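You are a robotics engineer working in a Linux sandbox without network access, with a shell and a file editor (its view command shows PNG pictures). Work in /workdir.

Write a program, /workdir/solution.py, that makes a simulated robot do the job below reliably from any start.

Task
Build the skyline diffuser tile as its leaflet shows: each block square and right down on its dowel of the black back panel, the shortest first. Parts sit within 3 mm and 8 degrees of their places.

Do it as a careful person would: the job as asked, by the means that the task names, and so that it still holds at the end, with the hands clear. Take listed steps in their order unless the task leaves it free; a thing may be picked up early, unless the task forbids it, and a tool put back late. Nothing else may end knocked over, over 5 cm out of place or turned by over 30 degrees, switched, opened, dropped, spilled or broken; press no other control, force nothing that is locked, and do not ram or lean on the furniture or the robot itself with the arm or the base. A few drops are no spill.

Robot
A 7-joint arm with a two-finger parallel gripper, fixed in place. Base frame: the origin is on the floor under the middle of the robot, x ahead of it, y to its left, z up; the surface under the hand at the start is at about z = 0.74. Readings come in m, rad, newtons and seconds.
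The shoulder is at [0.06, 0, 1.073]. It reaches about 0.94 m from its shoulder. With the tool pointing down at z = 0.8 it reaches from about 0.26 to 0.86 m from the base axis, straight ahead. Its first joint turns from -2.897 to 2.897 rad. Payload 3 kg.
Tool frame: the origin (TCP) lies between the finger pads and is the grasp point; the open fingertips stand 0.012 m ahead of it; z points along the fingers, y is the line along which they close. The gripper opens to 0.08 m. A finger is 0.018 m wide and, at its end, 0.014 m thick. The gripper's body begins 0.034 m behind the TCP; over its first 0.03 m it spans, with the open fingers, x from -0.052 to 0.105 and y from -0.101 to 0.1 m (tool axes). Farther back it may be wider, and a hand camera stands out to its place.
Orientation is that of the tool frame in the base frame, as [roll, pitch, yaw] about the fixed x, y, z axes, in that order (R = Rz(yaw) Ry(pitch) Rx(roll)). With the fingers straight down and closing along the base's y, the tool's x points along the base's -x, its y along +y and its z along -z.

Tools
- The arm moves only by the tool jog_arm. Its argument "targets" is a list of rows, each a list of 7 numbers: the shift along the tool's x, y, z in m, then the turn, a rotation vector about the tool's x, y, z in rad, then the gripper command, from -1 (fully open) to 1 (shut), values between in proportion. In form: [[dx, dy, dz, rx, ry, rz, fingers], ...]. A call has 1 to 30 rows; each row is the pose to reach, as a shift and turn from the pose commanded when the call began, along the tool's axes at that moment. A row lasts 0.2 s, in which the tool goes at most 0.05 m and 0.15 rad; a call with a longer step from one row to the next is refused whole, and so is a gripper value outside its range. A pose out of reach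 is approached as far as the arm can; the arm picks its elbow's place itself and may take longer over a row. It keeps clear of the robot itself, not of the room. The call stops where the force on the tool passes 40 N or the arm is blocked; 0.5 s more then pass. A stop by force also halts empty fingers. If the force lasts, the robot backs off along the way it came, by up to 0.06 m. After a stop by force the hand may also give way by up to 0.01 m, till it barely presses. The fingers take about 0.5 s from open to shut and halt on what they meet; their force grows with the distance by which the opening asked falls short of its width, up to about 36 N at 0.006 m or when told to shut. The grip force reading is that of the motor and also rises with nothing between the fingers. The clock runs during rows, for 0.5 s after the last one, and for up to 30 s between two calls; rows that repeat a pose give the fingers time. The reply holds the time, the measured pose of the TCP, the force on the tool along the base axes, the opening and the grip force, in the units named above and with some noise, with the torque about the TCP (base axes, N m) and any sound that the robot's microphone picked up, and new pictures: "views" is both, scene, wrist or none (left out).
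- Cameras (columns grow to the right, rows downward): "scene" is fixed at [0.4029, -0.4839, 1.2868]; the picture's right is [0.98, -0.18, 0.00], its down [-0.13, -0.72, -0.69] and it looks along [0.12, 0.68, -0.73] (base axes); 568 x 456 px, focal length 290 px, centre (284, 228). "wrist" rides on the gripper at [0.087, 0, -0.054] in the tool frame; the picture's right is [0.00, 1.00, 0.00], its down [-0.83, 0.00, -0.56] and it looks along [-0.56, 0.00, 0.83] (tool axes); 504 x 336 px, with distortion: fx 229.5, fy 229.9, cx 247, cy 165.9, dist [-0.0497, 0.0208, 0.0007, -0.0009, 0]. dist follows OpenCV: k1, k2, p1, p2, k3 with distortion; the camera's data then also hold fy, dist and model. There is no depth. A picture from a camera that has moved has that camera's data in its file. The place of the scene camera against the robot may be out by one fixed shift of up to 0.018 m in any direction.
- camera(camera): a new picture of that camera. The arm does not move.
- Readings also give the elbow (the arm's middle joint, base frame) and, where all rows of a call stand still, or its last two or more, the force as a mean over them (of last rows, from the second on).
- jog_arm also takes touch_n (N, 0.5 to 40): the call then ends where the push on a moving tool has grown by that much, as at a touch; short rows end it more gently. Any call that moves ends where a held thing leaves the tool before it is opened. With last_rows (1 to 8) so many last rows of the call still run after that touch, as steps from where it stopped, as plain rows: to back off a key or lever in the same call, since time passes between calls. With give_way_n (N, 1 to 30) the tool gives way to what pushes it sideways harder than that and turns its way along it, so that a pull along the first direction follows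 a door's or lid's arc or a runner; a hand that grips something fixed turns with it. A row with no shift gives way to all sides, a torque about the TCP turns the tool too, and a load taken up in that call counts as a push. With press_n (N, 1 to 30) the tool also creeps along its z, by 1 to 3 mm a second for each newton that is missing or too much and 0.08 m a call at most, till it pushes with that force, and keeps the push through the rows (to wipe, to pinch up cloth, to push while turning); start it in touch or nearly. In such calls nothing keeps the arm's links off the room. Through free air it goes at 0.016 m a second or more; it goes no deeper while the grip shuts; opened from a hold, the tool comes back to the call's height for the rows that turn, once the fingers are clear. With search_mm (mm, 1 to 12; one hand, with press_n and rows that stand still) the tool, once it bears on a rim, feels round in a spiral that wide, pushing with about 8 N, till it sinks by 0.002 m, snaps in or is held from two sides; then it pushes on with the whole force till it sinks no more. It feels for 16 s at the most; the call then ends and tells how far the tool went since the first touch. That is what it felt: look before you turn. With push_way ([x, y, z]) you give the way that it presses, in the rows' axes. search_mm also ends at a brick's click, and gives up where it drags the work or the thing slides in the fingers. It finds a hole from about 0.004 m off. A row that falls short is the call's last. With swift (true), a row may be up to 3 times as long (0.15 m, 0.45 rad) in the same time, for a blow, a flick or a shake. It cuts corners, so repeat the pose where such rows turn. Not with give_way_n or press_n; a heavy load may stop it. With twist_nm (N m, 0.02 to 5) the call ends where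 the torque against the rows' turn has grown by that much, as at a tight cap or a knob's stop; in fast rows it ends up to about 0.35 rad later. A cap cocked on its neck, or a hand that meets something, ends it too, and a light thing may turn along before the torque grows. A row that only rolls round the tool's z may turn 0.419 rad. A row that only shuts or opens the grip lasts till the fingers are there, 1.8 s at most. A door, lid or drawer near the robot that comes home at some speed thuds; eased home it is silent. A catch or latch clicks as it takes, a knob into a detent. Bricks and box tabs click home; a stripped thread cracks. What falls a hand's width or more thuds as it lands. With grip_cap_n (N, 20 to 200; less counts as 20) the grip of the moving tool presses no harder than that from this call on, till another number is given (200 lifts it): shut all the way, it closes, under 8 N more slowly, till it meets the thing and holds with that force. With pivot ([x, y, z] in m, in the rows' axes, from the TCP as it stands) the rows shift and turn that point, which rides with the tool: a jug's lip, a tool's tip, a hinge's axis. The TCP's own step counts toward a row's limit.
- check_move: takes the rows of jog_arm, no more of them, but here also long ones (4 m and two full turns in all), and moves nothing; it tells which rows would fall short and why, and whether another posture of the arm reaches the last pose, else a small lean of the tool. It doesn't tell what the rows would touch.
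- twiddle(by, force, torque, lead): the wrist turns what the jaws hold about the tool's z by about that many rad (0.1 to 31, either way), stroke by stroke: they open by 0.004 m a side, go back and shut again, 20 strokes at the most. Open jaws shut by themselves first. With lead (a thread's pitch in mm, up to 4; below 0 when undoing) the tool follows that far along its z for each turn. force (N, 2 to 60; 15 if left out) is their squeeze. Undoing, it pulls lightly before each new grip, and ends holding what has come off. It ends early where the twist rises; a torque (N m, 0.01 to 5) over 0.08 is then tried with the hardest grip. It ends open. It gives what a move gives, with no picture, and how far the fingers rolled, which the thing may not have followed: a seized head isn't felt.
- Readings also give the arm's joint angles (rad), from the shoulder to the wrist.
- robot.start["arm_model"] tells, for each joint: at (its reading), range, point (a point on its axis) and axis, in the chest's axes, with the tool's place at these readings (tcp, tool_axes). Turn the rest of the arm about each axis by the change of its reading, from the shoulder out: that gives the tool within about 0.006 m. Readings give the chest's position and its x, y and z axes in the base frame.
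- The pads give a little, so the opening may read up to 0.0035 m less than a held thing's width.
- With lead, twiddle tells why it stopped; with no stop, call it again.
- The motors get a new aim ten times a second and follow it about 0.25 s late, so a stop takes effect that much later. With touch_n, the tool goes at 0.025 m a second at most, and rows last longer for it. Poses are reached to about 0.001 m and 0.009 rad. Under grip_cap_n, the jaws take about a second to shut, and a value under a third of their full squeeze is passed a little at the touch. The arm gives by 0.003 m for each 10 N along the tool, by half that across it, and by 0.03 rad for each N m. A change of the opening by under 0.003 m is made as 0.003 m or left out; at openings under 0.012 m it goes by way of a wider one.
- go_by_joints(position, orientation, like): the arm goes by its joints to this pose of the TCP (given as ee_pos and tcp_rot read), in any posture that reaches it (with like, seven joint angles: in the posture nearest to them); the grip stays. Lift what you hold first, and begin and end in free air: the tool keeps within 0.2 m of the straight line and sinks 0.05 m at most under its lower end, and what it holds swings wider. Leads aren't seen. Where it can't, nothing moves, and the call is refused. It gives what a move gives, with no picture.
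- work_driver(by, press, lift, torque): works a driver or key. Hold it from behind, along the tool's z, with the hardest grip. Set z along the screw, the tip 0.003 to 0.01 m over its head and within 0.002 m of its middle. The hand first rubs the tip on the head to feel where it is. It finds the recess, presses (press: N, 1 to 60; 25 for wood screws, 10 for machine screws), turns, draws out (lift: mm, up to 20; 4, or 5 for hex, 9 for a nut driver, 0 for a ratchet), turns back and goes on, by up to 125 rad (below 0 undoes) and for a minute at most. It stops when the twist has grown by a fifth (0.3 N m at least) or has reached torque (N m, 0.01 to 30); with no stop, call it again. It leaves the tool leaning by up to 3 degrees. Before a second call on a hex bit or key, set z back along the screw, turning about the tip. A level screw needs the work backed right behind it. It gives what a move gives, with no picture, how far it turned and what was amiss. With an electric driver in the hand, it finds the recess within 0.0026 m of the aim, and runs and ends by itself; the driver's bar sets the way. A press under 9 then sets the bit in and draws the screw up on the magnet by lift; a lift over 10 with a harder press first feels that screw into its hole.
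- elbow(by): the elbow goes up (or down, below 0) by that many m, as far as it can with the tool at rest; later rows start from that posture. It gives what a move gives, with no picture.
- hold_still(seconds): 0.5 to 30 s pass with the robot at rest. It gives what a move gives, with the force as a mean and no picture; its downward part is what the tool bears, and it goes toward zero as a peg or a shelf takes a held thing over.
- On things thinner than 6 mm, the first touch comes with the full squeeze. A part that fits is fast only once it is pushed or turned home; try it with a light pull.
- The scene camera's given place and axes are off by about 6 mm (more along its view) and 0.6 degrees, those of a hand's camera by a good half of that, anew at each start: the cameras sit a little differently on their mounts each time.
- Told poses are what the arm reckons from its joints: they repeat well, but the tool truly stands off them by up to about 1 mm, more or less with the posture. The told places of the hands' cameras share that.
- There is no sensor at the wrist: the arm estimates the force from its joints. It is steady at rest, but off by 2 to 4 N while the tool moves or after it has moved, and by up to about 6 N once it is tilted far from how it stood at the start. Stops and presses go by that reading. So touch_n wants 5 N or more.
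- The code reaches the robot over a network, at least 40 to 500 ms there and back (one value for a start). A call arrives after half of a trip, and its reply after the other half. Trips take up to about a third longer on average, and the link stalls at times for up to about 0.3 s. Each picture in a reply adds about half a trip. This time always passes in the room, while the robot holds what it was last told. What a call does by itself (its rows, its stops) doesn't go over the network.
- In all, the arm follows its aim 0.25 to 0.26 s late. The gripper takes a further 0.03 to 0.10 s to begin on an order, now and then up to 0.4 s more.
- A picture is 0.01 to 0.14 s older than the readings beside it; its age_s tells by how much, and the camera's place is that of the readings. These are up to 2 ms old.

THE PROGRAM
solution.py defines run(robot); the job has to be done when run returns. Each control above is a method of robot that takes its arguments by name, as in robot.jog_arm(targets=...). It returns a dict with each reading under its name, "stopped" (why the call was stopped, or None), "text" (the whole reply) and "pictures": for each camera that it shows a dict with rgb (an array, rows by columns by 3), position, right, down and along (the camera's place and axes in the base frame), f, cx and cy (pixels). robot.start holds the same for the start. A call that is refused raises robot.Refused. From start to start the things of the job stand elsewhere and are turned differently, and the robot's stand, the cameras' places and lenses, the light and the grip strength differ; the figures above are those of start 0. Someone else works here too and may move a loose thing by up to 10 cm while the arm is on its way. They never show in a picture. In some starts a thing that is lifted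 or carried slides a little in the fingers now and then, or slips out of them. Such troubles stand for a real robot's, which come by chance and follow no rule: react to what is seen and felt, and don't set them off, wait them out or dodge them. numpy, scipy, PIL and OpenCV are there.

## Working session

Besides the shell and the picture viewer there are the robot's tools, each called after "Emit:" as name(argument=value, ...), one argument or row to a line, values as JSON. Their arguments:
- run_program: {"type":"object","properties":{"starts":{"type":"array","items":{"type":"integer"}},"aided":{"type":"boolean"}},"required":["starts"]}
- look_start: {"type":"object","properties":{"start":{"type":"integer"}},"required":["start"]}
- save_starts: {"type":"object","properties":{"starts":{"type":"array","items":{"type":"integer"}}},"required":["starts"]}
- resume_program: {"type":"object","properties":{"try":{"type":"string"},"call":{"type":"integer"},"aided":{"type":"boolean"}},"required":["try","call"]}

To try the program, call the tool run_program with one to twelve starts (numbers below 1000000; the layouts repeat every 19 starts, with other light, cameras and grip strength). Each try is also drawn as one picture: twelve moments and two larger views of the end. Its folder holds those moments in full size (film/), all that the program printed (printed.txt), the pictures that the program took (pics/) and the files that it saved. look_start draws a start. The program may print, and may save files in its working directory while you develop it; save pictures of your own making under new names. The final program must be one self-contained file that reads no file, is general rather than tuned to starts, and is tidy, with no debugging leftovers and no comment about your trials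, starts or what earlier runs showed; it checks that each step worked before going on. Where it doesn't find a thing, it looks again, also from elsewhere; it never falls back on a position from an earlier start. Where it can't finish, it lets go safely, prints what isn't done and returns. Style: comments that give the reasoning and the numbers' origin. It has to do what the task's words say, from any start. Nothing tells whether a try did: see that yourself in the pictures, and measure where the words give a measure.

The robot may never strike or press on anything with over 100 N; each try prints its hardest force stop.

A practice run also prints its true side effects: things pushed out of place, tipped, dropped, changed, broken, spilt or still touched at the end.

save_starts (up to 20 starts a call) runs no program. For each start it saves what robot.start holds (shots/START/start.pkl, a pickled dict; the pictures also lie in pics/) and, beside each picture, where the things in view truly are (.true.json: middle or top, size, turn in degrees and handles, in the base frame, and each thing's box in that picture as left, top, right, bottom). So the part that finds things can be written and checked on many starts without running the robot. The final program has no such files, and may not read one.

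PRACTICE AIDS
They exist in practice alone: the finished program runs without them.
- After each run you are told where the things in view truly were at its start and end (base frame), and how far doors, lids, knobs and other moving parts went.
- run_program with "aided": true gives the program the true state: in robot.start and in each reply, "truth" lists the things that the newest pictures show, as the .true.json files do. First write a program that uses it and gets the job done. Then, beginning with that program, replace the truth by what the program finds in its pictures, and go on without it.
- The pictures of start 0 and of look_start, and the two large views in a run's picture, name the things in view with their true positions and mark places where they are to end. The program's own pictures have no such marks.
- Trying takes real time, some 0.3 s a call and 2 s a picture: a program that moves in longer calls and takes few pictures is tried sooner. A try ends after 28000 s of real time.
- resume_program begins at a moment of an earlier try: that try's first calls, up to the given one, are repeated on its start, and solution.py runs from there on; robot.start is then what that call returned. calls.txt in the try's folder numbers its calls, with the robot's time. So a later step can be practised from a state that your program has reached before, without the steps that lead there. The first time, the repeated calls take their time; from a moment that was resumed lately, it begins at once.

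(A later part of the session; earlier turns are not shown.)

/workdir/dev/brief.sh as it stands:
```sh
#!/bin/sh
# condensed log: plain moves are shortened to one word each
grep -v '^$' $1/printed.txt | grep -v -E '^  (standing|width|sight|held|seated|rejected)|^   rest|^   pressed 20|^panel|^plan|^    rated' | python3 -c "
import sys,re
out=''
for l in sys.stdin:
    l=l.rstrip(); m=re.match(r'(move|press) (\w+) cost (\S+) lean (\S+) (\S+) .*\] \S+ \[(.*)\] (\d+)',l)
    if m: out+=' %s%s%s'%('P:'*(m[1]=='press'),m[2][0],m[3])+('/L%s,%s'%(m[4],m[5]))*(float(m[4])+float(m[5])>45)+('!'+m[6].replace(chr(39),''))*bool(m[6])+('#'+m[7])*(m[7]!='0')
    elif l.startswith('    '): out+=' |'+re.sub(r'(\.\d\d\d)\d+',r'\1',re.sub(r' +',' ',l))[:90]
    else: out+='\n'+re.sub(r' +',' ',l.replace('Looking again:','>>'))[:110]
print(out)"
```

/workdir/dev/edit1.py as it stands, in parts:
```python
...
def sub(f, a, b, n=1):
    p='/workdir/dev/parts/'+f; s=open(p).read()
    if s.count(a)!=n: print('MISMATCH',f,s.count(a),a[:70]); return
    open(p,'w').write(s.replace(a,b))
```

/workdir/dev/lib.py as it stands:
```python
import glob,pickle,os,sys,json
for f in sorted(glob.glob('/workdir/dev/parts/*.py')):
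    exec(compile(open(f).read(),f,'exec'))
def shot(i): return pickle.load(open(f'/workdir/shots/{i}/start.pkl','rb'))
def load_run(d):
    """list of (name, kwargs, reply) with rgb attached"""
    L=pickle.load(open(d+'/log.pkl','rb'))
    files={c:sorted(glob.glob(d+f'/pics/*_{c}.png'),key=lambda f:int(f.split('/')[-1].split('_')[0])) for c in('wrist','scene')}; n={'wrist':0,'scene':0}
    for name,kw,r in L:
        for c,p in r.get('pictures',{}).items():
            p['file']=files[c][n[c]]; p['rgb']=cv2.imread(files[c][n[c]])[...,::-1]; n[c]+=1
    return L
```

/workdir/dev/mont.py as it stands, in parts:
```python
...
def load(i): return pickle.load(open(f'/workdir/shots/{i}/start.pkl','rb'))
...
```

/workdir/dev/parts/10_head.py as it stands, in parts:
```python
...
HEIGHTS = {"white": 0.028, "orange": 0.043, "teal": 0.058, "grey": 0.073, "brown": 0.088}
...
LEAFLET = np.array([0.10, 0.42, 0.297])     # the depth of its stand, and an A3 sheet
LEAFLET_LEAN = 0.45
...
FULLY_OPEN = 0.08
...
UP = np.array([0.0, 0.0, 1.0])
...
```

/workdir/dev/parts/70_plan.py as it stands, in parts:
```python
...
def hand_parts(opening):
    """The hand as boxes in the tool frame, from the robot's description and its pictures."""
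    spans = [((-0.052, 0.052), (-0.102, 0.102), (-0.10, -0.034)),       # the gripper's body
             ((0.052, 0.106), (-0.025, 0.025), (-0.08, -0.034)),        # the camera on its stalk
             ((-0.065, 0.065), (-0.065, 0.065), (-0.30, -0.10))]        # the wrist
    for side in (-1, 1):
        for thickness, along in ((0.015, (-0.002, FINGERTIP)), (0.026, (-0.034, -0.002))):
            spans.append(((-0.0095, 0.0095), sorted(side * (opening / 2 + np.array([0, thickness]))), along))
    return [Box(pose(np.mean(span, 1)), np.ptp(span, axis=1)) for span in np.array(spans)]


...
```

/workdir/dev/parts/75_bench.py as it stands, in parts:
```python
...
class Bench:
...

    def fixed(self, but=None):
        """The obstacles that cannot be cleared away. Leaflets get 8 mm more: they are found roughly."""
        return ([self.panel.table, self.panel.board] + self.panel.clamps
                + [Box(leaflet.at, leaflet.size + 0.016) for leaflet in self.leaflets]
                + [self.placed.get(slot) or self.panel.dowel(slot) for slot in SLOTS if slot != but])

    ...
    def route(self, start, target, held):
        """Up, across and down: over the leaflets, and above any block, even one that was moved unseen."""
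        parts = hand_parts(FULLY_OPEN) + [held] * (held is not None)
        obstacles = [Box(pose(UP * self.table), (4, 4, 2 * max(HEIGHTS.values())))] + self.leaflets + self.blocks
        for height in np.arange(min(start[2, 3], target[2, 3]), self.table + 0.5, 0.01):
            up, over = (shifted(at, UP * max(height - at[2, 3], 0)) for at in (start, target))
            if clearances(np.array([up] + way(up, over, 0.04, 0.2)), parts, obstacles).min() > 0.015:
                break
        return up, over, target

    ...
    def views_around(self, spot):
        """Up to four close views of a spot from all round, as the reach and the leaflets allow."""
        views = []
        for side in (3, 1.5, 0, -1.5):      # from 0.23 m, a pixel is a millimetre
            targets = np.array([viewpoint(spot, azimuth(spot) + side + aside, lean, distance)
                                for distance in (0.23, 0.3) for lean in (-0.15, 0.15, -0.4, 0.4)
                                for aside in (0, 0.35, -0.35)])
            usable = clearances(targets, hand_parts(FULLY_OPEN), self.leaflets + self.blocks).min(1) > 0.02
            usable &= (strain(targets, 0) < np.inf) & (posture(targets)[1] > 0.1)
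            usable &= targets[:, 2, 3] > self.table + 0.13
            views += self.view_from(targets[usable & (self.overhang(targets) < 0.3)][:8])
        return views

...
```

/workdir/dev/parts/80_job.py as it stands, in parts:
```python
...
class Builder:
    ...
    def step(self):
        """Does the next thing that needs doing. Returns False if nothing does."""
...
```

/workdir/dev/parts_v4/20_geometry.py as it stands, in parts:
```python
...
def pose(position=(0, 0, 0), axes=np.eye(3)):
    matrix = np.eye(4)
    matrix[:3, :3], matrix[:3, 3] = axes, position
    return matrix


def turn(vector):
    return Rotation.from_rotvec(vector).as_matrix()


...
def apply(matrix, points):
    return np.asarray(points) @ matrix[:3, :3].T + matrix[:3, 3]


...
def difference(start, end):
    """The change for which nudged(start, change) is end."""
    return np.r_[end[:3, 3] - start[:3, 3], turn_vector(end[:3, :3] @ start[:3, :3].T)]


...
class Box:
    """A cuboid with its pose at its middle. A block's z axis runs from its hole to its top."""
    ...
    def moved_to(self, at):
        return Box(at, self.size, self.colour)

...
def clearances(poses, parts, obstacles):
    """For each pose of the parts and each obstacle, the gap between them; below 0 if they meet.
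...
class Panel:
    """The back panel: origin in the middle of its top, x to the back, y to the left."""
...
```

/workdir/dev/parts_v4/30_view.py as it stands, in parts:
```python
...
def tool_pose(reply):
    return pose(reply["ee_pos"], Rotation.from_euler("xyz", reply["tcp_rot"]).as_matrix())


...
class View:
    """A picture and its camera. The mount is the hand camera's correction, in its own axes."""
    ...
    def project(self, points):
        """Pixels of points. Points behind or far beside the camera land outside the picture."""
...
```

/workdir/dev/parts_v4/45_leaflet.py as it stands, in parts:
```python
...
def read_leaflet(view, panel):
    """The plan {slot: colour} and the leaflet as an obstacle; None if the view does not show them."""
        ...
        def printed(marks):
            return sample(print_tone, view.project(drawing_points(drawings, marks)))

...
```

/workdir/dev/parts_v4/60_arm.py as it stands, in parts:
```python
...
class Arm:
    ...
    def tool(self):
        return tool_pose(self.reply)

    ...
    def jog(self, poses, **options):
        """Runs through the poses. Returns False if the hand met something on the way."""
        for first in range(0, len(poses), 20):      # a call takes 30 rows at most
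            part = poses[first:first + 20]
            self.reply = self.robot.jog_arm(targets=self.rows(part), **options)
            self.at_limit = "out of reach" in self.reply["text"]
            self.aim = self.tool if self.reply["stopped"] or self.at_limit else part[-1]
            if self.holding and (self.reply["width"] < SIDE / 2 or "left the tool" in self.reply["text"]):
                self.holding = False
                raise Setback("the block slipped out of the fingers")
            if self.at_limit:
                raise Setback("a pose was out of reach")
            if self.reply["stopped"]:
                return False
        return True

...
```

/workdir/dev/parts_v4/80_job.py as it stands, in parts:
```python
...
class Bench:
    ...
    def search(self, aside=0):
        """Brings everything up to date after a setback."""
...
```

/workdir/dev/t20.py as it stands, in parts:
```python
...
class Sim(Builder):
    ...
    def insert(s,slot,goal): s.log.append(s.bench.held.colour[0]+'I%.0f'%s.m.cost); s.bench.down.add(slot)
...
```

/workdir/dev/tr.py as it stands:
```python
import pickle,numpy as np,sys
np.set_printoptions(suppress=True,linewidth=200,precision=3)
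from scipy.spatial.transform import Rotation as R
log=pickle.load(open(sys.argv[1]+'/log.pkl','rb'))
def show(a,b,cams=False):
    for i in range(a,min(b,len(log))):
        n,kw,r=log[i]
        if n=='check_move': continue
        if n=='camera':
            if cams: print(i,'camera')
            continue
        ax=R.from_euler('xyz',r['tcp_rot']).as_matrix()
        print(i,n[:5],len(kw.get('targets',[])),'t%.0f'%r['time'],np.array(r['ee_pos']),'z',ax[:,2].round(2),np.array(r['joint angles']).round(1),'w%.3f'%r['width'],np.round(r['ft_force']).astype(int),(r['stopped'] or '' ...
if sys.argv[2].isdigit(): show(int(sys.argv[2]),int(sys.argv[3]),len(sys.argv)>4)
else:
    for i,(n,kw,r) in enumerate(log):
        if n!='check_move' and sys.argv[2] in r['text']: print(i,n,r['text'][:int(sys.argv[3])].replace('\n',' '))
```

```bash
cd /workdir/dev; cat parts/45_leaflet.py; head -c 900 ../shots/2/pics/*wrist.true.json | tr -d ' \n' | head -c 400; echo; grep -A14 leaflet ../shots/2/pics/*wrist.true.json | tr -d ' \n' | head -c 400
```

```text
# ------------------------------------------------------------------------------ the leaflet

def drawing_points(drawings, marks):
    """Where marks (x, y in the panel's frame) are printed, for drawings given as (x, y, z, yaw)."""
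    back, left = np.transpose(marks) * DRAWING_SCALE
    depth = back * np.sin(LEAFLET_LEAN)
    cos, sin = np.cos(drawings[:, 3:]), np.sin(drawings[:, 3:])
    offsets = np.broadcast_arrays(depth * cos - left * sin, depth * sin + left * cos, back * np.cos(LEAFLET_LEAN))
    return drawings[:, None, :3] + np.stack(offsets, -1)


def drawing_guesses(view, print_tone, height):
    """(x, y, z, yaw) for each blot of ink that has about the size of the FROM ABOVE drawing."""
    ink = (print_tone[..., 0] < -0.5).astype(np.uint8)
    for outline in cv2.findContours(ink, cv2.RETR_LIST, cv2.CHAIN_APPROX_SIMPLE)[0]:
        if cv2.contourArea(outline) > 200:
            middle, sides, angle = cv2.minAreaRect(outline)
            angle = np.radians(angle + 90 * (sides[1] > sides[0]))
            ends = view.on_level(middle + np.outer((-0.5, 0.5), (np.cos(angle), np.sin(angle))) * max(sides), height)
            length = np.linalg.norm(ends[1] - ends[0]) / DRAWING_SCALE
            if 0.85 < length / PANEL[1] < 1.35 and 1.7 < max(sides) / min(sides) < 4:   # clamps may be included
                back = np.cross(ends[1] - ends[0], UP)
                yield np.r_[ends.mean(0), heading(back * np.sign(back @ (ends[0] - view.eye)))]


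def read_leaflet(view, panel):
    """The plan {slot: colour} and the leaflet as an obstacle; None if the view does not show them."""
    # Closing the picture over the print, which is under 35 px across, leaves the bare paper with
    # the shadows that lie on it.
    smooth = cv2.GaussianBlur(view.rgb, (0, 0), 0.7)
    paper = cv2.blur(cv2.morphologyEx(smooth, cv2.MORPH_CLOSE, np.ones((35, 35))), (15, 15))
    print_tone = tones(smooth, paper)
    within = lattice((-0.2, 0, 0.2), (-0.2, 0, 0.2)) * PITCH
    cells = np.concatenate([within + np.array([row - 0.5, 2 - column]) * PITCH for row, column in SLOTS])
    rim = np.r_[lattice((-1, 1), (-0.8, -0.5, 0.5, 0.8)), lattice((-0.7, 0.7), (-1, 1))]
    colours = list(HEIGHTS) * 2
    inks = np.array([PRINTED[colour] for colour in colours])
    for guess in drawing_guesses(view, print_tone, panel.top - PANEL[2] + DRAWING_HEIGHT):
        ticks = np.arange(-8, 9) * 0.0007       # in steps of about a pixel
        drawings = guess + lattice(ticks, ticks, [0], np.arange(-4, 5) * 0.025)

        def printed(marks):
            return sample(print_tone, view.project(drawing_points(drawings, marks)))

        # The drawing lies where it is dark just inside the panel's rim and light just outside.
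        fit = (printed(rim * (PANEL[:2] / 2 + 0.008)) - printed(rim * (PANEL[:2] / 2 - 0.005)))[..., 0].mean(1)
        drawings = drawings[[np.argmax(fit)]]
        seen = printed(cells).reshape(len(SLOTS), -1, 3).mean(1)
        misfit = np.linalg.norm((seen[:, None] - inks) / PRINT_SPREAD, axis=-1)
        _, choice = linear_sum_assignment(misfit ** 2)      # the kit has two blocks of each colour
        front, back = printed([[side * (PANEL[0] - LABEL[0]) / 2, 0] for side in (-1, 1)])[0]
        # Every square has to be within three spreads of its ink, and the yellow label at the front.
        if misfit[np.arange(len(SLOTS)), choice].max() < 3 and front[2] < back[2]:
            return {slot: colours[k] for slot, k in zip(SLOTS, choice)}, leaflet_box(view, drawings[0])
    return None


def leaflet_box(view, drawing):
    """The leaflet and the space behind it. Its long foot tells its yaw better than the drawing does."""
    def face(yaw):
        at = pose(drawing[:3], turn(yaw * UP) @ turn([0, LEAFLET_LEAN, 0]))
        return at @ pose((0, DRAWING_ASIDE, -DRAWING_HEIGHT / np.cos(LEAFLET_LEAN)))

    def foot_shows(yaw):
        foot = apply(face(yaw), lattice([0], np.linspace(-0.5, 0.5, 30) * LEAFLET[1], [0]))
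        before, behind = (sample(view.tone, view.project(foot + side * turn(yaw * UP)[:, 0]))[:, 2]
                          for side in (-0.005, 0.005))
        return np.clip(behind - before, 0, 0.15).mean()     # paper is bluer than wood

    yaw = max(drawing[3] + np.linspace(-0.1, 0.1, 21), key=foot_shows)
    return Box(face(yaw) @ pose(LEAFLET * (0.5, 0, 0.5)), LEAFLET)


def other_leaflets(view, panel, known):
    """Obstacles for other large sheets behind the panel, taken to stand like the kit's leaflet."""
    light, red, blue = np.moveaxis(view.tone, -1, 0)
    paper = (light > -0.45) & (abs(red + 0.1) < 0.12) & (blue > 0.17) & (view.clear(known) > 0)
    paper = cv2.morphologyEx(paper.astype(np.uint8), cv2.MORPH_OPEN, np.ones((3, 3)))
    count, parts = cv2.connectedComponents(cv2.morphologyEx(paper, cv2.MORPH_CLOSE, np.ones((5, 5))))
    found = []
    for part in range(1, count):
        pixels = np.argwhere(parts == part)[:, ::-1].astype(float)
        x, y, _ = apply(np.linalg.inv(panel.at), view.on_level(pixels, panel.top - PANEL[2])).T
        foot = y[x < x.min() + 0.02]
        if len(pixels) > 4000 and np.ptp(foot) > 0.08 and x.min() > 0:      # far larger than a white block
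            side = np.sign(foot.mean())     # the sheet runs on from its nearer corner, out of the picture
            middle = side * ((side * foot).min() + LEAFLET[1] / 2)
            at = panel.at @ pose((x.min(), middle, -PANEL[2]), turn([0, LEAFLET_LEAN, 0]))
            found.append(Box(at @ pose(LEAFLET * (0.5, 0, 0.5)), LEAFLET))
    return found


{"time_s":0.0,"things":[{"name":"whitediffuserblock","centre":[0.298,0.552,0.754],"size":[0.04,0.04,0.028],"yaw":-120.0,"tilt":0,"foot_top_z":[0.74,0.768],"box":[365,-5,434,33]},{"name":"whitediffuserblock","centre":[0.391,0.29,0.754],"size":[0.04,0.04,0.028],"yaw":-2.0,"tilt":0,"foot_top_z":[0.74,0.768],"box":[141,72,184,111]},{"name":"orangediffuserblock","centre":[0.671,0.141,0.762],"size":[0.0
{"time_s":0.0,"things":[{"name":"whitediffuserblock","centre":[0.298,0.552,0.754],"size":[0.04,0.04,0.028],"yaw":-120.0,"tilt":0,"foot_top_z":[0.74,0.768],"box":[365,-5,434,33]},{"name":"whitediffuserblock","centre":[0.391,0.29,0.754],"size":[0.04,0.04,0.028],"yaw":-2.0,"tilt":0,"foot_top_z":[0.74,0.768],"box":[141,72,184,111]},{"name":"orangediffuserblock","centre":[0.671,0.141,0.762],"size":[0.0
```

View /workdir/runs/023_start7/film.png

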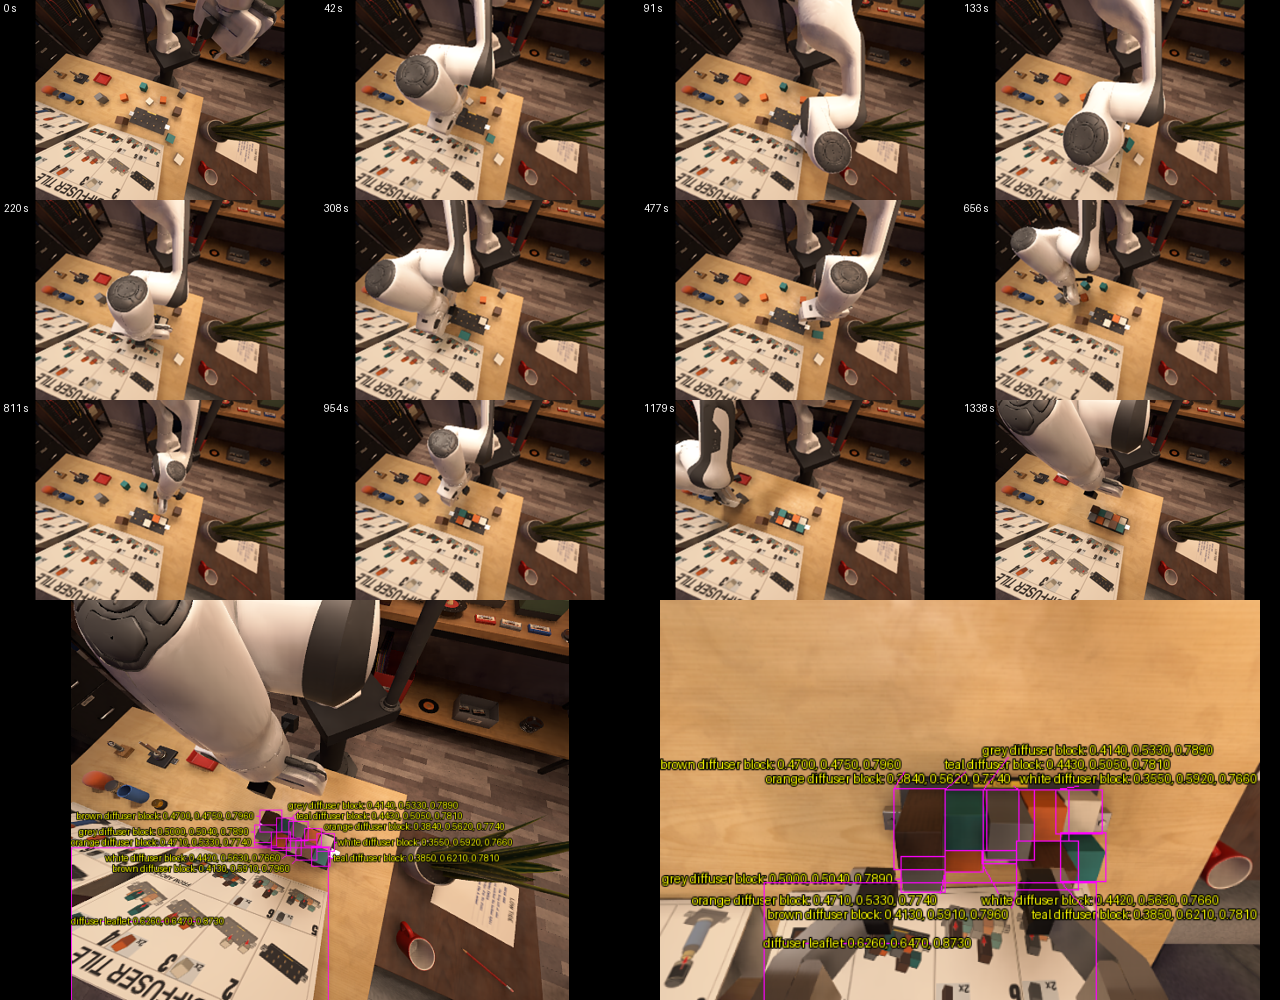

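```bash
cd /workdir/runs; ls 023_start7/film | head -20; python3 - <<'E'
import cv2,glob,numpy as np
for run in ('023_start7','022_start7','021_start1014','019_start45'):
    fs=sorted(glob.glob(run+'/film/*'))
    a=cv2.imread(fs[0],0); H,W=a.shape
    out=[]
    for f in fs:
        b=cv2.imread(f,0)
        if b.shape!=a.shape: continue
        y0,y1,x0,x1=int(H*.85),H,0,int(W*.55)
        s,r=cv2.phaseCorrelate(np.float32(a[y0:y1,x0:x1]),np.float32(b[y0:y1,x0:x1]))
        out.append('%s(%.1f,%.1f)'%(f.split('/')[-1][:-4][-6:],*s))
    print(run,a.shape,' '.join(out))
E
```

```text
00_0s.png
01_42s.png
02_91s.png
03_133s.png
04_220s.png
05_308s.png
06_477s.png
07_656s.png
08_811s.png
09_954s.png
10_1179s.png
11_1338s.png
023_start7 (400, 640) 00_0s(0.0,0.0) 01_42s(0.1,-0.0) 02_91s(0.1,-0.1) 3_133s(-0.9,0.7) 4_220s(-1.0,0.8) 5_308s(-1.0,0.8) 6_477s(-1.1,0.8) 7_656s(-1.1,0.8) 8_811s(-1.1,0.8) 9_954s(-1.1,0.8) _1179s(-1.1,0.8) _1338s(-1.3,1.1)
022_start7 (400, 640) 00_0s(0.0,0.0) 01_42s(0.1,-0.1) 02_77s(0.1,-0.0) 3_117s(0.1,-0.0) 4_173s(-0.7,1.0) 5_253s(-0.6,0.9) 6_356s(-0.7,0.9) 7_496s(-0.8,0.9) 8_679s(-0.7,1.0) 9_795s(-0.8,0.9) 0_930s(-0.8,0.9) _1079s(-0.6,0.9)
021_start1014 (400, 640) 00_0s(0.0,0.0) 01_26s(0.1,0.1) 02_54s(0.0,0.1) 03_84s(0.0,0.1) 4_109s(0.1,0.1) 5_142s(0.1,0.1) 6_170s(0.0,0.1) 7_212s(0.1,0.1) 8_262s(0.1,0.1) 9_327s(0.0,0.1) 0_405s(0.1,0.1) 1_485s(0.0,0.0)
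019_start45 (400, 640) 00_0s(0.0,0.0) 01_28s(-0.1,-0.0) 02_52s(-0.1,-0.0) 03_78s(-0.1,-0.0) 4_104s(-0.1,-0.0) 5_136s(-0.1,-0.0) 6_175s(-0.1,-0.0) 7_219s(-0.1,-0.0) 8_274s(-0.1,-0.1) 9_342s(-0.1,-0.0) 0_425s(-0.1,-0.0) 1_509s(-0.0,0.0)
```

```bash
cd /workdir/dev; python3 - <<'E'
import pickle
for run in ('022_start7','023_start7'):
    log=pickle.load(open(f'../runs/{run}/log.pkl','rb'))
    print(run,[round(r['time']) for n,kw,r in log if 'left the tool' in (r.get('stopped') or '') or (n=='jog_arm' and kw['targets'][0][6]==1 and r['width']<0.02 and len(kw['targets'])>12)][:6])
log=pickle.load(open('../runs/023_start16/log.pkl','rb'))
print([(i,r['stopped'][:90]) for i,(n,kw,r) in enumerate(log) if r.get('stopped') and ('limit' in r['stopped'] or 'blocked' in r['stopped'])])
E
for s in 16 4 3; do echo "== $s"; ./brief.sh ../runs/023_start$s | cut -c1-170 | sed -E 's/\| holes [^|]*//; s/ examine/ ex/; s/the block slipped out of the fingers/slip/' | grep -v DROP | head -50; done
```

```text
022_start7 [102, 170, 237, 240, 288, 291]
023_start7 [98, 170, 229, 232, 285, 288]
[(75, 'stopped in row 7: the force on the tool passed its limit at 40 N (the readings are from af')]
== 16
 w5.5 w5.2 o1.3
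>> slip.
 ex orange [ 0.444 -0.24 0.762] 4 | found orange [ 0.443 -0.239 0.761] [-0. -0. 1.] 0.7 o1.5 o1.8
>> slip.
 ex orange [ 0.388 -0.063 0.762] 4 | found orange [ 0.388 -0.063 0.76 ] [-1. 0.09 -0. ] 0.75 o8.6
>> slip.
 ex orange [ 0.395 -0.073 0.762] 4 | found orange [ 0.395 -0.072 0.76 ] [-1. 0.04 -0. ] 0.72 o10.4
>> TRIP in set_down.
 put away [ 0.531 -0.355 0.76 ] [ 0.14 -0.99 -0. ] 6.7
 ex orange [ 0.532 -0.355 0.76 ] 4 | found orange [ 0.531 -0.353 0.76 ] [ 0.14 -0.99 0. ] 0.61 o7.4/L40,33
 slid? [2.9, 0.9, -4.0, 1.5, -10.0, -1.1] share 0.92
>> TRIP in set_down.
 put away [ 0.531 -0.355 0.766] [-0.04 0.29 0.96] 5.1
 slid? [1.6, 0.2, -3.4, 1.5, -8.1, -1.2] share 0.89
 ex orange [ 0.531 -0.355 0.764] 4 | found orange [ 0.535 -0.355 0.761] [-0. 0. 1.] 0.71 o1.9
>> slip.
 ex orange [ 0.567 -0.317 0.762] 4 | found orange [ 0.567 -0.317 0.76 ] [ 0.65 -0.76 0. ] 0.62 o25.2/L40,33!grey g5.8
>> TRIP in set_down.
 put away [ 0.381 -0.295 0.777] [0. 0. 1.] 0.7
 ex grey [ 0.382 -0.295 0.776] 4 | found grey [ 0.381 -0.293 0.776] [-0. 0. 1.] 0.66
 unwound [-0.7 -0.5 0. 2.4 0. 1.2 -0.1] o8.1/L30,43
>> TRIP in set_down.
 put away [ 0.531 -0.355 0.766] [-0.18 -0.24 0.96] 4.9
 ex orange [ 0.532 -0.355 0.764] 4 | found orange [ 0.534 -0.351 0.761] [0. 0. 1.] 0.65 o2.6 t0.9 t1.9 g0.9 g2.2 b0.6 b0.9
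10 of 10 blocks are on their dowels.
== 4
 w21.6!brown b2.2
>> slip.
 gone? white [0.433 0.099 0.754] 0.21 2.0
 ex white [0.411 0.089 0.754] 4 | tumbled 0.47 | found white [0.411 0.088 0.754 ] [-0. 0. 1.] 0.53
 ex brown [0.47 0.027 0.76 ] 4 | tumbled 0.44 | found brown [0.460 0.055 0.760] [ 0.05 -1. 0. ] 0.44 b27.3/L30,50!teal t2.6
 ex teal [ 0.411 -0.196 0.769] 4 | found teal [ 0.410 -0.194 0.769 ] [-0. 0. 1.] 0.62 b11.3/L30,50
 ex brown [ 0.53 -0.315 0.787] 4 | tumbled 0.5 | found brown [ 0.534 -0.309 0.784 ] [-0. 0. 1.] 0.55 w4.2
>> the white block is not where it was.
 ex white [0.703 0.263 0.754] 4 | found white [0.702 0.262 0.754 ] [-0. 0. 1.] 0.69 w6.3 w19.0!teal t5.3
>> slip.
 ex teal [0.703 0.181 0.769] 4 | found teal [0.702 0.180 0.769 ] [-0. 0. 1.] 0.76 w19.0!teal t3.7
>> TRIP in set_down.
 put away [0.44 0.285 0.769] [0. 0. 1.] 1.5
 ex teal [0.441 0.284 0.769] 4 | found teal [0.440 0.283 0.769 ] [ 0. -0. 1.] 0.69 w3.0
>> TRIP in insert.
 put away [0.65 0.285 0.754] [0. 0. 1.] 1.7
 slid? [-0.6, -0.2, 0.9, -0.7, -28.3, -0.0] share 0.83
 ex white [0.651 0.286 0.754] 4 | tumbled 0.4 | found white [0.650 0.284 0.754 ] [0. 0. 1.] 0.42 w3.2 o1.9
>> slip.
 ex orange [0.403 0.187 0.762] 4 | found orange [0.402 0.187 0.761] [-0. 0. 1.] 0.8 o2.2 o5.0
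>> TRIP in insert.
 put away [0.65 0.285 0.762] [0. 0. 1.] 3.3
 ex orange [0.652 0.284 0.761] 4 | found orange [0.650 0.285 0.761] [-0. 0. 1.] 0.72 o1.3
>> slip.
 ex orange [0.646 0.274 0.762] 4 | found orange [0.645 0.273 0.761] [-0. 0. 1.] 0.75 o1.4
>> TRIP in insert.
 put away [0.65 0.285 0.762] [0. 0. 1.] 1.8
 ex orange [0.701 0.218 0.762] 4 | found orange [0.702 0.218 0.76 ] [-0.58 0.81 -0. ] 0.72 o9.5/L50,23
 ex orange [0.651 0.284 0.765] 4 | found orange [0.647 0.272 0.761] [-0. 0. 1.] 0.73 o3.7
 slid? [-1.0, -0.5, 5.3, 0.4, 11.5, -0.2] share 1.00 t0.6 t2.0 g0.8 g1.5 b0.6 b0.6
10 of 10 blocks are on their dowels.
== 3
 w2.9 w4.7 o3.6
>> slip.
 ex orange [0.385 0.14 0.762] 4 | found orange [0.384 0.140 0.761] [-0. -0. 1.] 0.8 o4.0 o17.4!brown b1.3
>> slip.
 ex brown [ 0.905 -0.249 0.76 ] 0
 ex brown [ 0.566 -0.177 0.76 ] 4 | tumbled 0.44 | found brown [ 0.560 -0.149 0.760] [-0.03 -1. 0.01] 0.44 b8.3/L49,40
>> TRIP in set_down.
 put away [ 0.53 -0.204 0.784] [0. 0. 1.] 3.4
 ex brown [ 0.53 -0.205 0.784] 4 | tumbled 0.51 | found brown [ 0.530 -0.202 0.784 ] [0. 0. 1.] 0.56 o1.6
>> TRIP in insert.
 put away [ 0.5 -0.084 0.762] [0. 0. 1.] 2.3
 ex orange [ 0.5 -0.084 0.762] 4 | found orange [ 0.498 -0.083 0.761] [0. 0. 1.] 0.64 o1.4 t0.6 t1.5
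>> slip.
 ex teal [0.649 0.367 0.769] 4 | found teal [0.649 0.366 0.769 ] [0. 0. 1.] 0.68 t2.1
>> TRIP in insert.
 put away [ 0.44 -0.084 0.769] [0. 0. 1.] 1.8
 ex teal [ 0.441 -0.084 0.769] 4 | found teal [ 0.439 -0.083 0.769 ] [-0. 0. 1.] 0.89 t1.0
>> slip.
 ex teal [ 0.464 -0.033 0.76 ] 4 | found teal [ 0.468 -0.026 0.76 ] [0.74 0.68 0. ] 0.63 t11.9
>> slip.
 ex teal [ 0.413 -0.21 0.76 ] 4 | found teal [ 0.402 -0.201 0.76 ] [-0.87 0.49 -0. ] 0.71 t16.5/L20,56
>> TRIP in set_down.
 put away [ 0.44 -0.084 0.773] [-0.2 -0.13 0.97] 6.7
 ex teal [ 0.441 -0.086 0.771] 4 | found teal [ 0.446 -0.081 0.769 ] [-0. 0. 1.] 0.65 t1.8 g0.8
>> slip.
 ex grey [ 0.65 -0.071 0.777] 4 | tumbled 0.59 | found grey [ 0.649 -0.071 0.776] [-0. 0. 1.] 0.59 g1.9 g2.4 b0.6
>> slip.
 ex brown [ 0.532 -0.201 0.784] 4 | found brown [ 0.531 -0.201 0.784 ] [0. 0. 1.] 0.62 b1.6 b1.1
10 of 10 blocks are on their dowels.
```

```bash
cd /workdir/dev; python3 - <<'E'
import pickle,numpy as np
log=pickle.load(open('../runs/023_start7/log.pkl','rb'))
i=[k for k,(n,kw,r) in enumerate(log) if 108<r.get('time',0)<142]
print(i[0],i[-1])
import subprocess
print(subprocess.run(['python3','tr.py','../runs/023_start7',str(i[0]),str(i[-1])],capture_output=True,text=True).stdout)
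E
python3 tr.py ../runs/023_start16 70 78; head -30 ../runs/023_start16/printed.txt | tail -16
```

```text
76 92
76 jog_a 12 t109 [0.308 0.583 1.132] z [-0.23 -0.23 -0.95] [1.1 0.5 0.1 1.2 0.1 1.8 0.4] w0.052 [ 0  0 -2]  
79 jog_a 14 t113 [0.513 0.378 1.133] z [-0.23 -0.23 -0.95] [ 0.8  0.3 -0.1  1.4  0.   1.7 -0.1] w0.052 [ 0  2 -1]  
82 jog_a 20 t118 [0.453 0.551 1.036] z [ 0.18 -0.17 -0.97] [ 0.9  0.5  0.1  1.5 -0.3  1.2 -1.3] w0.052 [-1  1  0]  
83 jog_a 20 t123 [0.386 0.737 0.931] z [ 0.08  0.13 -0.99] [ 0.9  1.   0.5  1.  -0.5  1.1 -2.8] w0.052 [ 1  1 -2]  
84 jog_a 4 t124 [0.387 0.737 0.892] z [ 0.08  0.13 -0.99] [ 0.9  1.   0.5  1.  -0.5  1.  -2.8] w0.052 [ 0  0 -1]  
85 elbow 0 t125 [0.387 0.737 0.892] z [ 0.08  0.13 -0.99] [ 1.   1.   0.3  1.  -0.3  1.  -2.9] w0.052 [ 0  1 -2]  SHORT
88 jog_a 20 t130 [0.413 0.664 0.935] z [-0.08  0.05 -1.  ] [ 1.   0.8  0.1  1.2  0.   1.1 -1.5] w0.052 [ 0  2 -1]  
89 jog_a 11 t133 [0.417 0.651 0.875] z [-0.1   0.11 -0.99] [ 1.   0.8  0.1  1.4  0.1  0.9 -1.3] w0.052 [ 0  2 -1]  

70 jog_a 3 t129 [ 0.561 -0.024  0.815] z [-0.    0.17 -0.99] [ 0.3  0.4 -0.4  2.3  0.6  0.5  1. ] w0.040 [ 0  0 -1]  
71 jog_a 3 t130 [ 0.561 -0.024  0.809] z [ 0.    0.17 -0.99] [ 0.3  0.4 -0.3  2.3  0.7  0.5  1. ] w0.040 [-2  0 -1]  
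72 jog_a 3 t132 [ 0.561 -0.024  0.801] z [ 0.01  0.17 -0.99] [ 0.3  0.4 -0.3  2.3  0.7  0.5  1. ] w0.040 [-1 -1 -1]  
73 jog_a 6 t134 [ 0.56  -0.025  0.791] z [ 0.    0.17 -0.99] [ 0.3  0.4 -0.3  2.3  0.7  0.5  0.9] w0.040 [-1  0 -1]  
74 jog_a 10 t136 [ 0.56  -0.025  0.781] z [ 0.    0.17 -0.99] [ 0.3  0.5 -0.3  2.3  0.7  0.5  0.9] w0.040 [-1  0  0] stopped in row 7: the force on the tool  
75 jog_a 12 t139 [ 0.561 -0.025  0.777] z [ 0.    0.17 -0.99] [ 0.3  0.5 -0.3  2.3  0.7  0.5  0.9] w0.040 [-1  0 -1] stopped in row 7: the force on the tool  
76 jog_a 3 t140 [ 0.561 -0.025  0.776] z [ 0.    0.17 -0.99] [ 0.3  0.5 -0.3  2.3  0.7  0.5  0.9] w0.047 [-1  0 -1]  
77 jog_a 7 t142 [ 0.561 -0.026  0.836] z [ 0.    0.17 -0.99] [ 0.3  0.3 -0.4  2.4  0.6  0.6  1. ] w0.047 [ 0  0 -1]  
  sight [ 0.1 -0.  -0.  -2.3] share 0.94
  sight [ 0.6 -0.4 -0.   6.5] share 0.71
  width 0.0392 21.5
  held [ -1.3  -0.5   1.4   1.  -26.6  -1. ] share 0.88
   rest [-0.4  1.1  0.1] [ 4. -2. -1.]
   pressed 20 0.0
  seated (0, 0) [-0.8  0.1 -1.3 -6.7] shown 1.00 share 1.00
move white cost 5.2 lean 10 10 twist -67 -87 [-0.    -0.01   0.015] 0.068 [] 0
  sight [-0.6 -0.7 -0.   2.4] share 0.97
  sight [-0.3  0.3 -0.   1.7] share 0.83
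  sight [ 0.6 -0.6 -0.  -2.7] share 0.79
  width 0.0396 22.0
  held [ 0.7  0.8  0.4 -0.4 14.  -0.6] share 0.98
   rest [-0.2 -0.4 -0.7] [-0.  1. -5.]
   pressed 20 -4.3
  seated (1, 2) [ 0.4 -0.2 -1.3 -2.5] shown 1.00 share 1.00
```

View /workdir/runs/023_start7/film/03_133s.png

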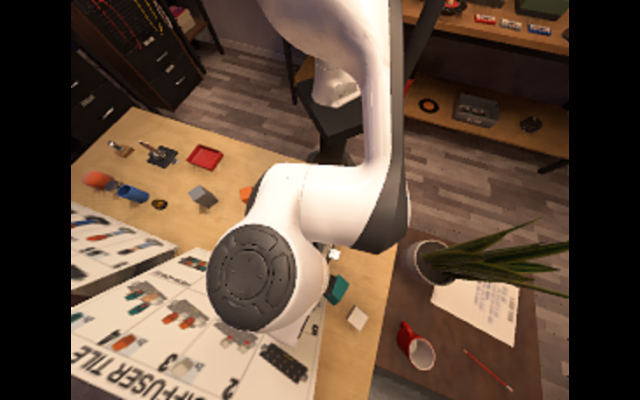

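```bash
cd /workdir/dev; cat > t40.py <<'E'
from lib import *
import lib
L=load_run('/workdir/runs/023_start7')
yaw=np.radians(-42+90)
foot=np.array([.625,.647,.74])-.0965*turn(yaw*UP)[:,0]
true=Box(pose(foot,turn(yaw*UP)@turn([0,LEAFLET_LEAN,0]))@pose(LEAFLET*(.5,0,.5)),LEAFLET)
prev=None
for i,(n,kw,r) in enumerate(L[:110]):
    if n=='jog_arm' and prev is not None:
        rows=np.array(kw['targets']); P=np.array([prev@pose(x[:3],turn(x[3:6])) for x in rows])
        g=np.array([clearances(P,[p],[true])[:,0] for p in hand_parts(r['width'])[:3]])
        if g.min()<.03: print(i,round(r['time']),'part',np.unravel_index(g.argmin(),g.shape),(g.min(1)*1000).round(0),np.round(r['ft_force'],1))
    if 'ee_pos' in r and n!='check_move': prev=tool_pose(r)
views=[View({**L[i-1][2],**[x[2] for x in L[:i] if 'ee_pos' in x[2] and x[0]!='check_move'][-1],**r}) for i,(n,kw,r) in enumerate(L[:40]) if n=='camera']
import re
txt=open('/workdir/runs/023_start7/printed.txt').read()
print(txt.strip().split('\n')[0])
m=re.search(r'panel \[(.*)\] (\S+)',txt); panel=Panel(pose(np.array(m[1].split(),float),turn(float(m[2])*UP)))
for v in views[:4]:
    q=read_leaflet(v,panel)
    if q: print((apply(np.linalg.inv(true.at),q[1].centre)*1000).round(0), np.degrees(difference(true.at,q[1].at)[5]))
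E
python3 t40.py; cat m.py | head -20
```

```text
83 123 part (np.int64(1), np.int64(16)) [40. 14. 62.] [ 0.6  0.8 -1.9]
84 124 part (np.int64(1), np.int64(1)) [23. 19. 41.] [ 0.   0.4 -0.7]
88 130 part (np.int64(1), np.int64(4)) [17. 12. 52.] [-0.2  1.6 -0.8]
89 133 part (np.int64(0), np.int64(8)) [17. 78. 48.] [-0.5  1.9 -0.7]
92 137 part (np.int64(0), np.int64(0)) [17. 78. 47.] [-0.7  0.4 -1. ]
108 164 part (np.int64(0), np.int64(1)) [21. 84. 42.] [1.4 2.  0. ]
panel [0.428  0.5477 0.7529] 0.786 0.99
[-5.  1. -2.] -1.0777861689804702
[-7.  4. -2.] -0.5850090239632088
[-6. -0. -2.] -1.0687796017586124
[-4.  3. -1.] -1.1609977803363813
import cv2,sys,numpy as np
# usage: m.py out cols scale files...
out,cols,sc=sys.argv[1],int(sys.argv[2]),float(sys.argv[3])
ims=[]
for f in sys.argv[4:]:
    im=cv2.resize(cv2.imread(f),None,fx=sc,fy=sc,interpolation=cv2.INTER_CUBIC if sc>1 else cv2.INTER_AREA)
    cv2.putText(im,f.split('/')[-1][:-4],(5,18),0,0.55,(0,255,255),2); ims.append(im)
H=max(i.shape[0] for i in ims);W=max(i.shape[1] for i in ims)
ims=[cv2.copyMakeBorder(i,0,H-i.shape[0],0,W-i.shape[1],0) for i in ims]
while len(ims)%cols: ims.append(np.zeros_like(ims[0]))
cv2.imwrite(out,np.vstack([np.hstack(ims[k:k+cols]) for k in range(0,len(ims),cols)]))
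```

```bash
cd /workdir/dev; cat > t41.py <<'E'
from lib import *
ims=[]
for i in range(38):
    try: s=shot(i)
    except Exception: continue
    v=View(s,'scene'); c=v.project(apply(v.tool,(0.02,0,-.09)))
    d=np.linalg.norm(v.eye-v.tool[:3,3])
    if not(60<c[0]<508 and 60<c[1]<396): continue
    r=int(v.focal[0]*.17/d); K=420/(2*r)
    big=cv2.warpAffine(v.rgb.astype(np.uint8)[...,::-1],np.float32([[K,0,210-K*c[0]],[0,K,210-K*c[1]]]),(420,420),flags=cv2.INTER_CUBIC)
    for p in hand_parts(.08)[:3]:
        q=(v.project(apply(v.tool,p.corners))-c)*K+210
        for a in range(8):
            for b in (1,2,4):
                if not a&b: cv2.line(big,tuple(np.int32(q[a])),tuple(np.int32(q[a+b])),(0,255,0),1)
    cv2.putText(big,'%d %.2f'%(i,d),(5,20),0,.6,(0,255,255),2); ims.append((d,big))
ims=[b for d,b in sorted(ims,key=lambda e:e[0])][:9]
while len(ims)<9: ims.append(ims[0]*0)
cv2.imwrite('/tmp/hand.png',np.vstack([np.hstack(ims[k:k+3]) for k in (0,3,6)]))
E
python3 t41.py
```

```text
(no output)
```

View /tmp/hand.png

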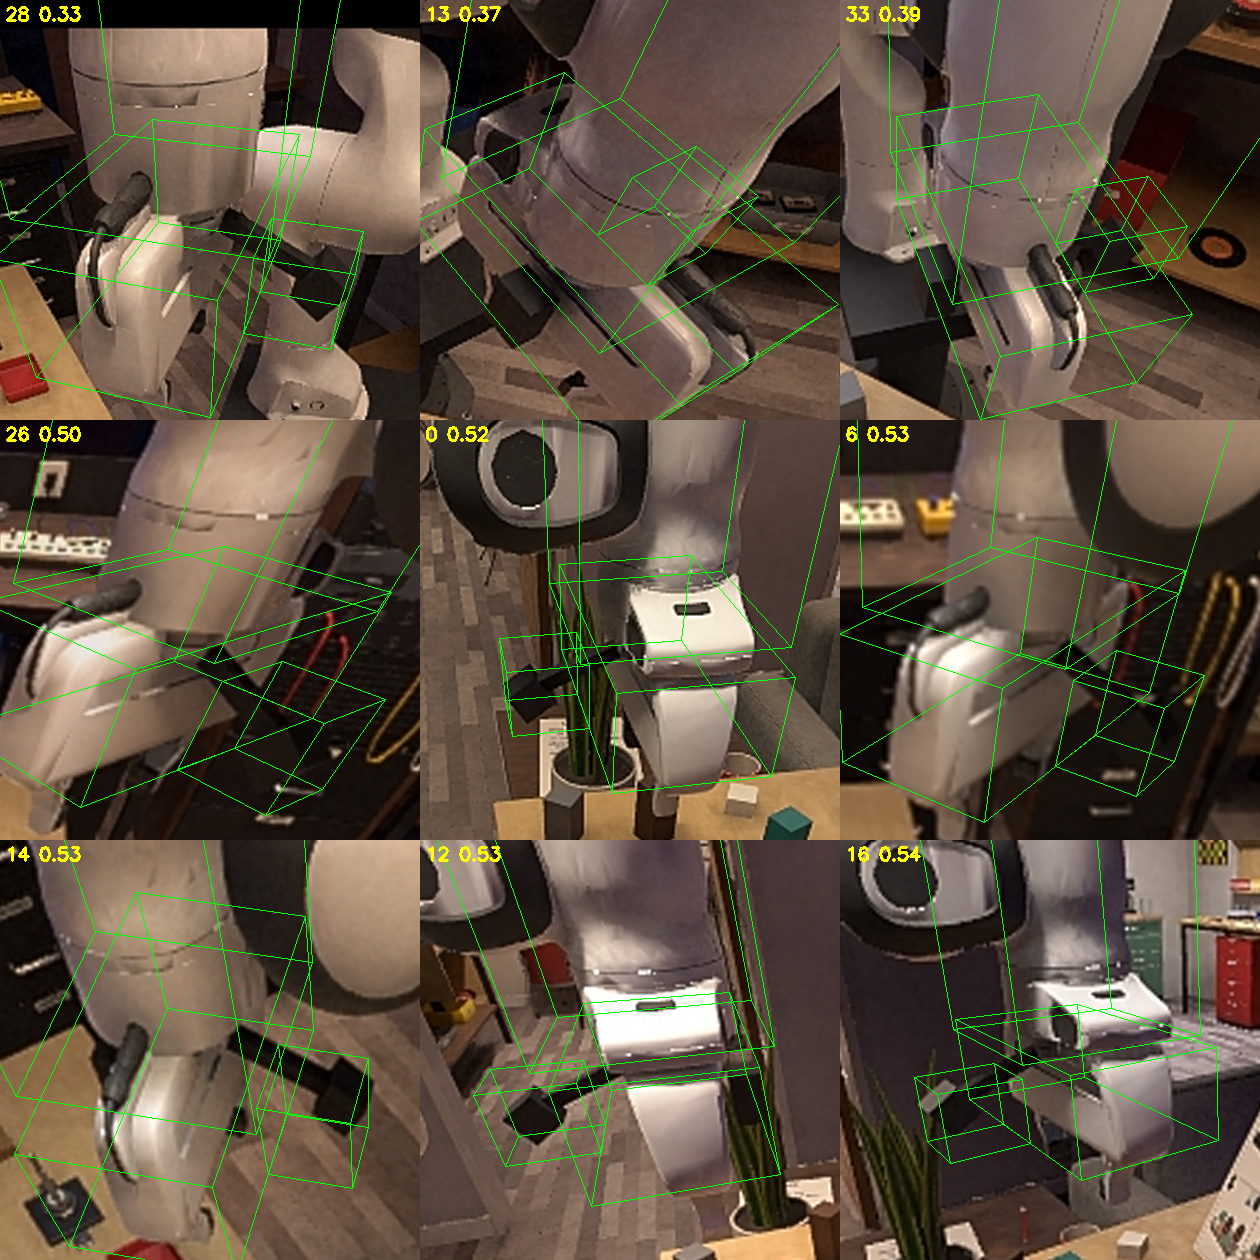

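```bash
cd /workdir/dev; cat > /tmp/e9.py <<'E'
import sys,re; sys.path.insert(0,'/workdir/dev')
from edit1 import sub
B='75_bench.py'
sub(B,'''    def fixed(self, but=None):
        """The obstacles that cannot be cleared away. Leaflets get 8 mm more: they are found roughly."""
        return ([self.panel.table, self.panel.board] + self.panel.clamps
                + [Box(leaflet.at, leaflet.size + 0.016) for leaflet in self.leaflets]
''','''    def berths(self, margin):
        """The leaflets with a margin round them: they are light, and found to about 8 mm only."""
        return [Box(leaflet.at, leaflet.size + 2 * margin) for leaflet in self.leaflets]

    def fixed(self, but=None):
        """The obstacles that cannot be cleared away."""
        return ([self.panel.table, self.panel.board] + self.panel.clamps + self.berths(0.01)
''')
sub(B,'''        obstacles = [Box(pose(UP * self.table), (4, 4, 2 * max(HEIGHTS.values())))] + self.leaflets + self.blocks
''','''        layer = Box(pose(UP * self.table), (4, 4, 2 * max(HEIGHTS.values())))
        obstacles = [layer] + self.berths(0.02) + self.blocks       # the arm lags, and so cuts corners
''')
sub(B,'''            usable = clearances(targets, hand_parts(FULLY_OPEN), self.leaflets + self.blocks).min(1) > 0.02
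''','''            usable = clearances(targets, hand_parts(FULLY_OPEN), self.berths(0.02) + self.blocks).min(1) > 0.02
''')
sub('70_plan.py','''((-0.065, 0.065), (-0.065, 0.065), (-0.30, -0.10))]        # the wrist''','''((-0.065, 0.065), (-0.09, 0.09), (-0.30, -0.10))]          # the wrist, with its handle''')
E
python3 /tmp/e9.py; ./build.sh; export OMP_NUM_THREADS=1 OPENBLAS_NUM_THREADS=1; cat > t42.py <<'E'
# plain plan on every layout, with the route heights
from t20 import *
for lay in sorted(B):
    s=Sim(B[lay]); b=s.bench; hs=[]
    take0=s.take
    def take(m):
        r=b.route(*m.ends,m.block.moved_to(np.linalg.inv(m.grip))); hs.append(int(100*(r[0][2,3]-.74))); take0(m)
    s.take=take
    try:
        while s.step(): pass
    except Setback as e: s.log.append(str(e))
    sys.stdout.write('%d %s | %s\n'%(lay,' '.join(s.log),max(hs)))
E
python3 t42.py
```

```text
0 wI3 wI4 oI1 oI1 tI0 tI0 gI1 gI3 bI1 bI1 | 18
1 wI4 wI6 oI1 oI2 tI0 tI4 gI1 gI1 bI1 bI4 | 18
2 wI7 tS1 wI4 oI3 oI5 tI1 tI1 gI1 gI4 bI1 bI1 | 18
3 wI3 wI5 oI3 bS1 oI1 tI1 tI1 gI1 gI2 bI1 bI1 | 18
4 bS2 wI4 wI7 oI2 bS2 oI2 tI1 tI4 gI1 gI2 bI1 bI1 | 19
7 wI4 tS3 wI13 oI1 oI3 tI1 tI1 gI1 gI4 bI1 bI3 | 28
9 wI6 wI7 oI2 oI2 tI0 tI3 gI1 gI2 bI1 bI1 | 18
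12 wI4 bS2 wI6 oI1 oI2 tI1 tI3 gI1 gI4 bI1 bI1 | 18
15 wI4 wI4 oI1 oI4 tI3 tI5 gI2 gI2 bI1 bI4 | 18
17 wI6 tS2 wI6 oI2 oI2 tI0 tI2 gI1 gI2 bI1 bI2 | 18
18 wI4 oS3 wI9 oI1 oI2 tI1 tI3 gI5 gI5 bI1 bI1 | 18
```

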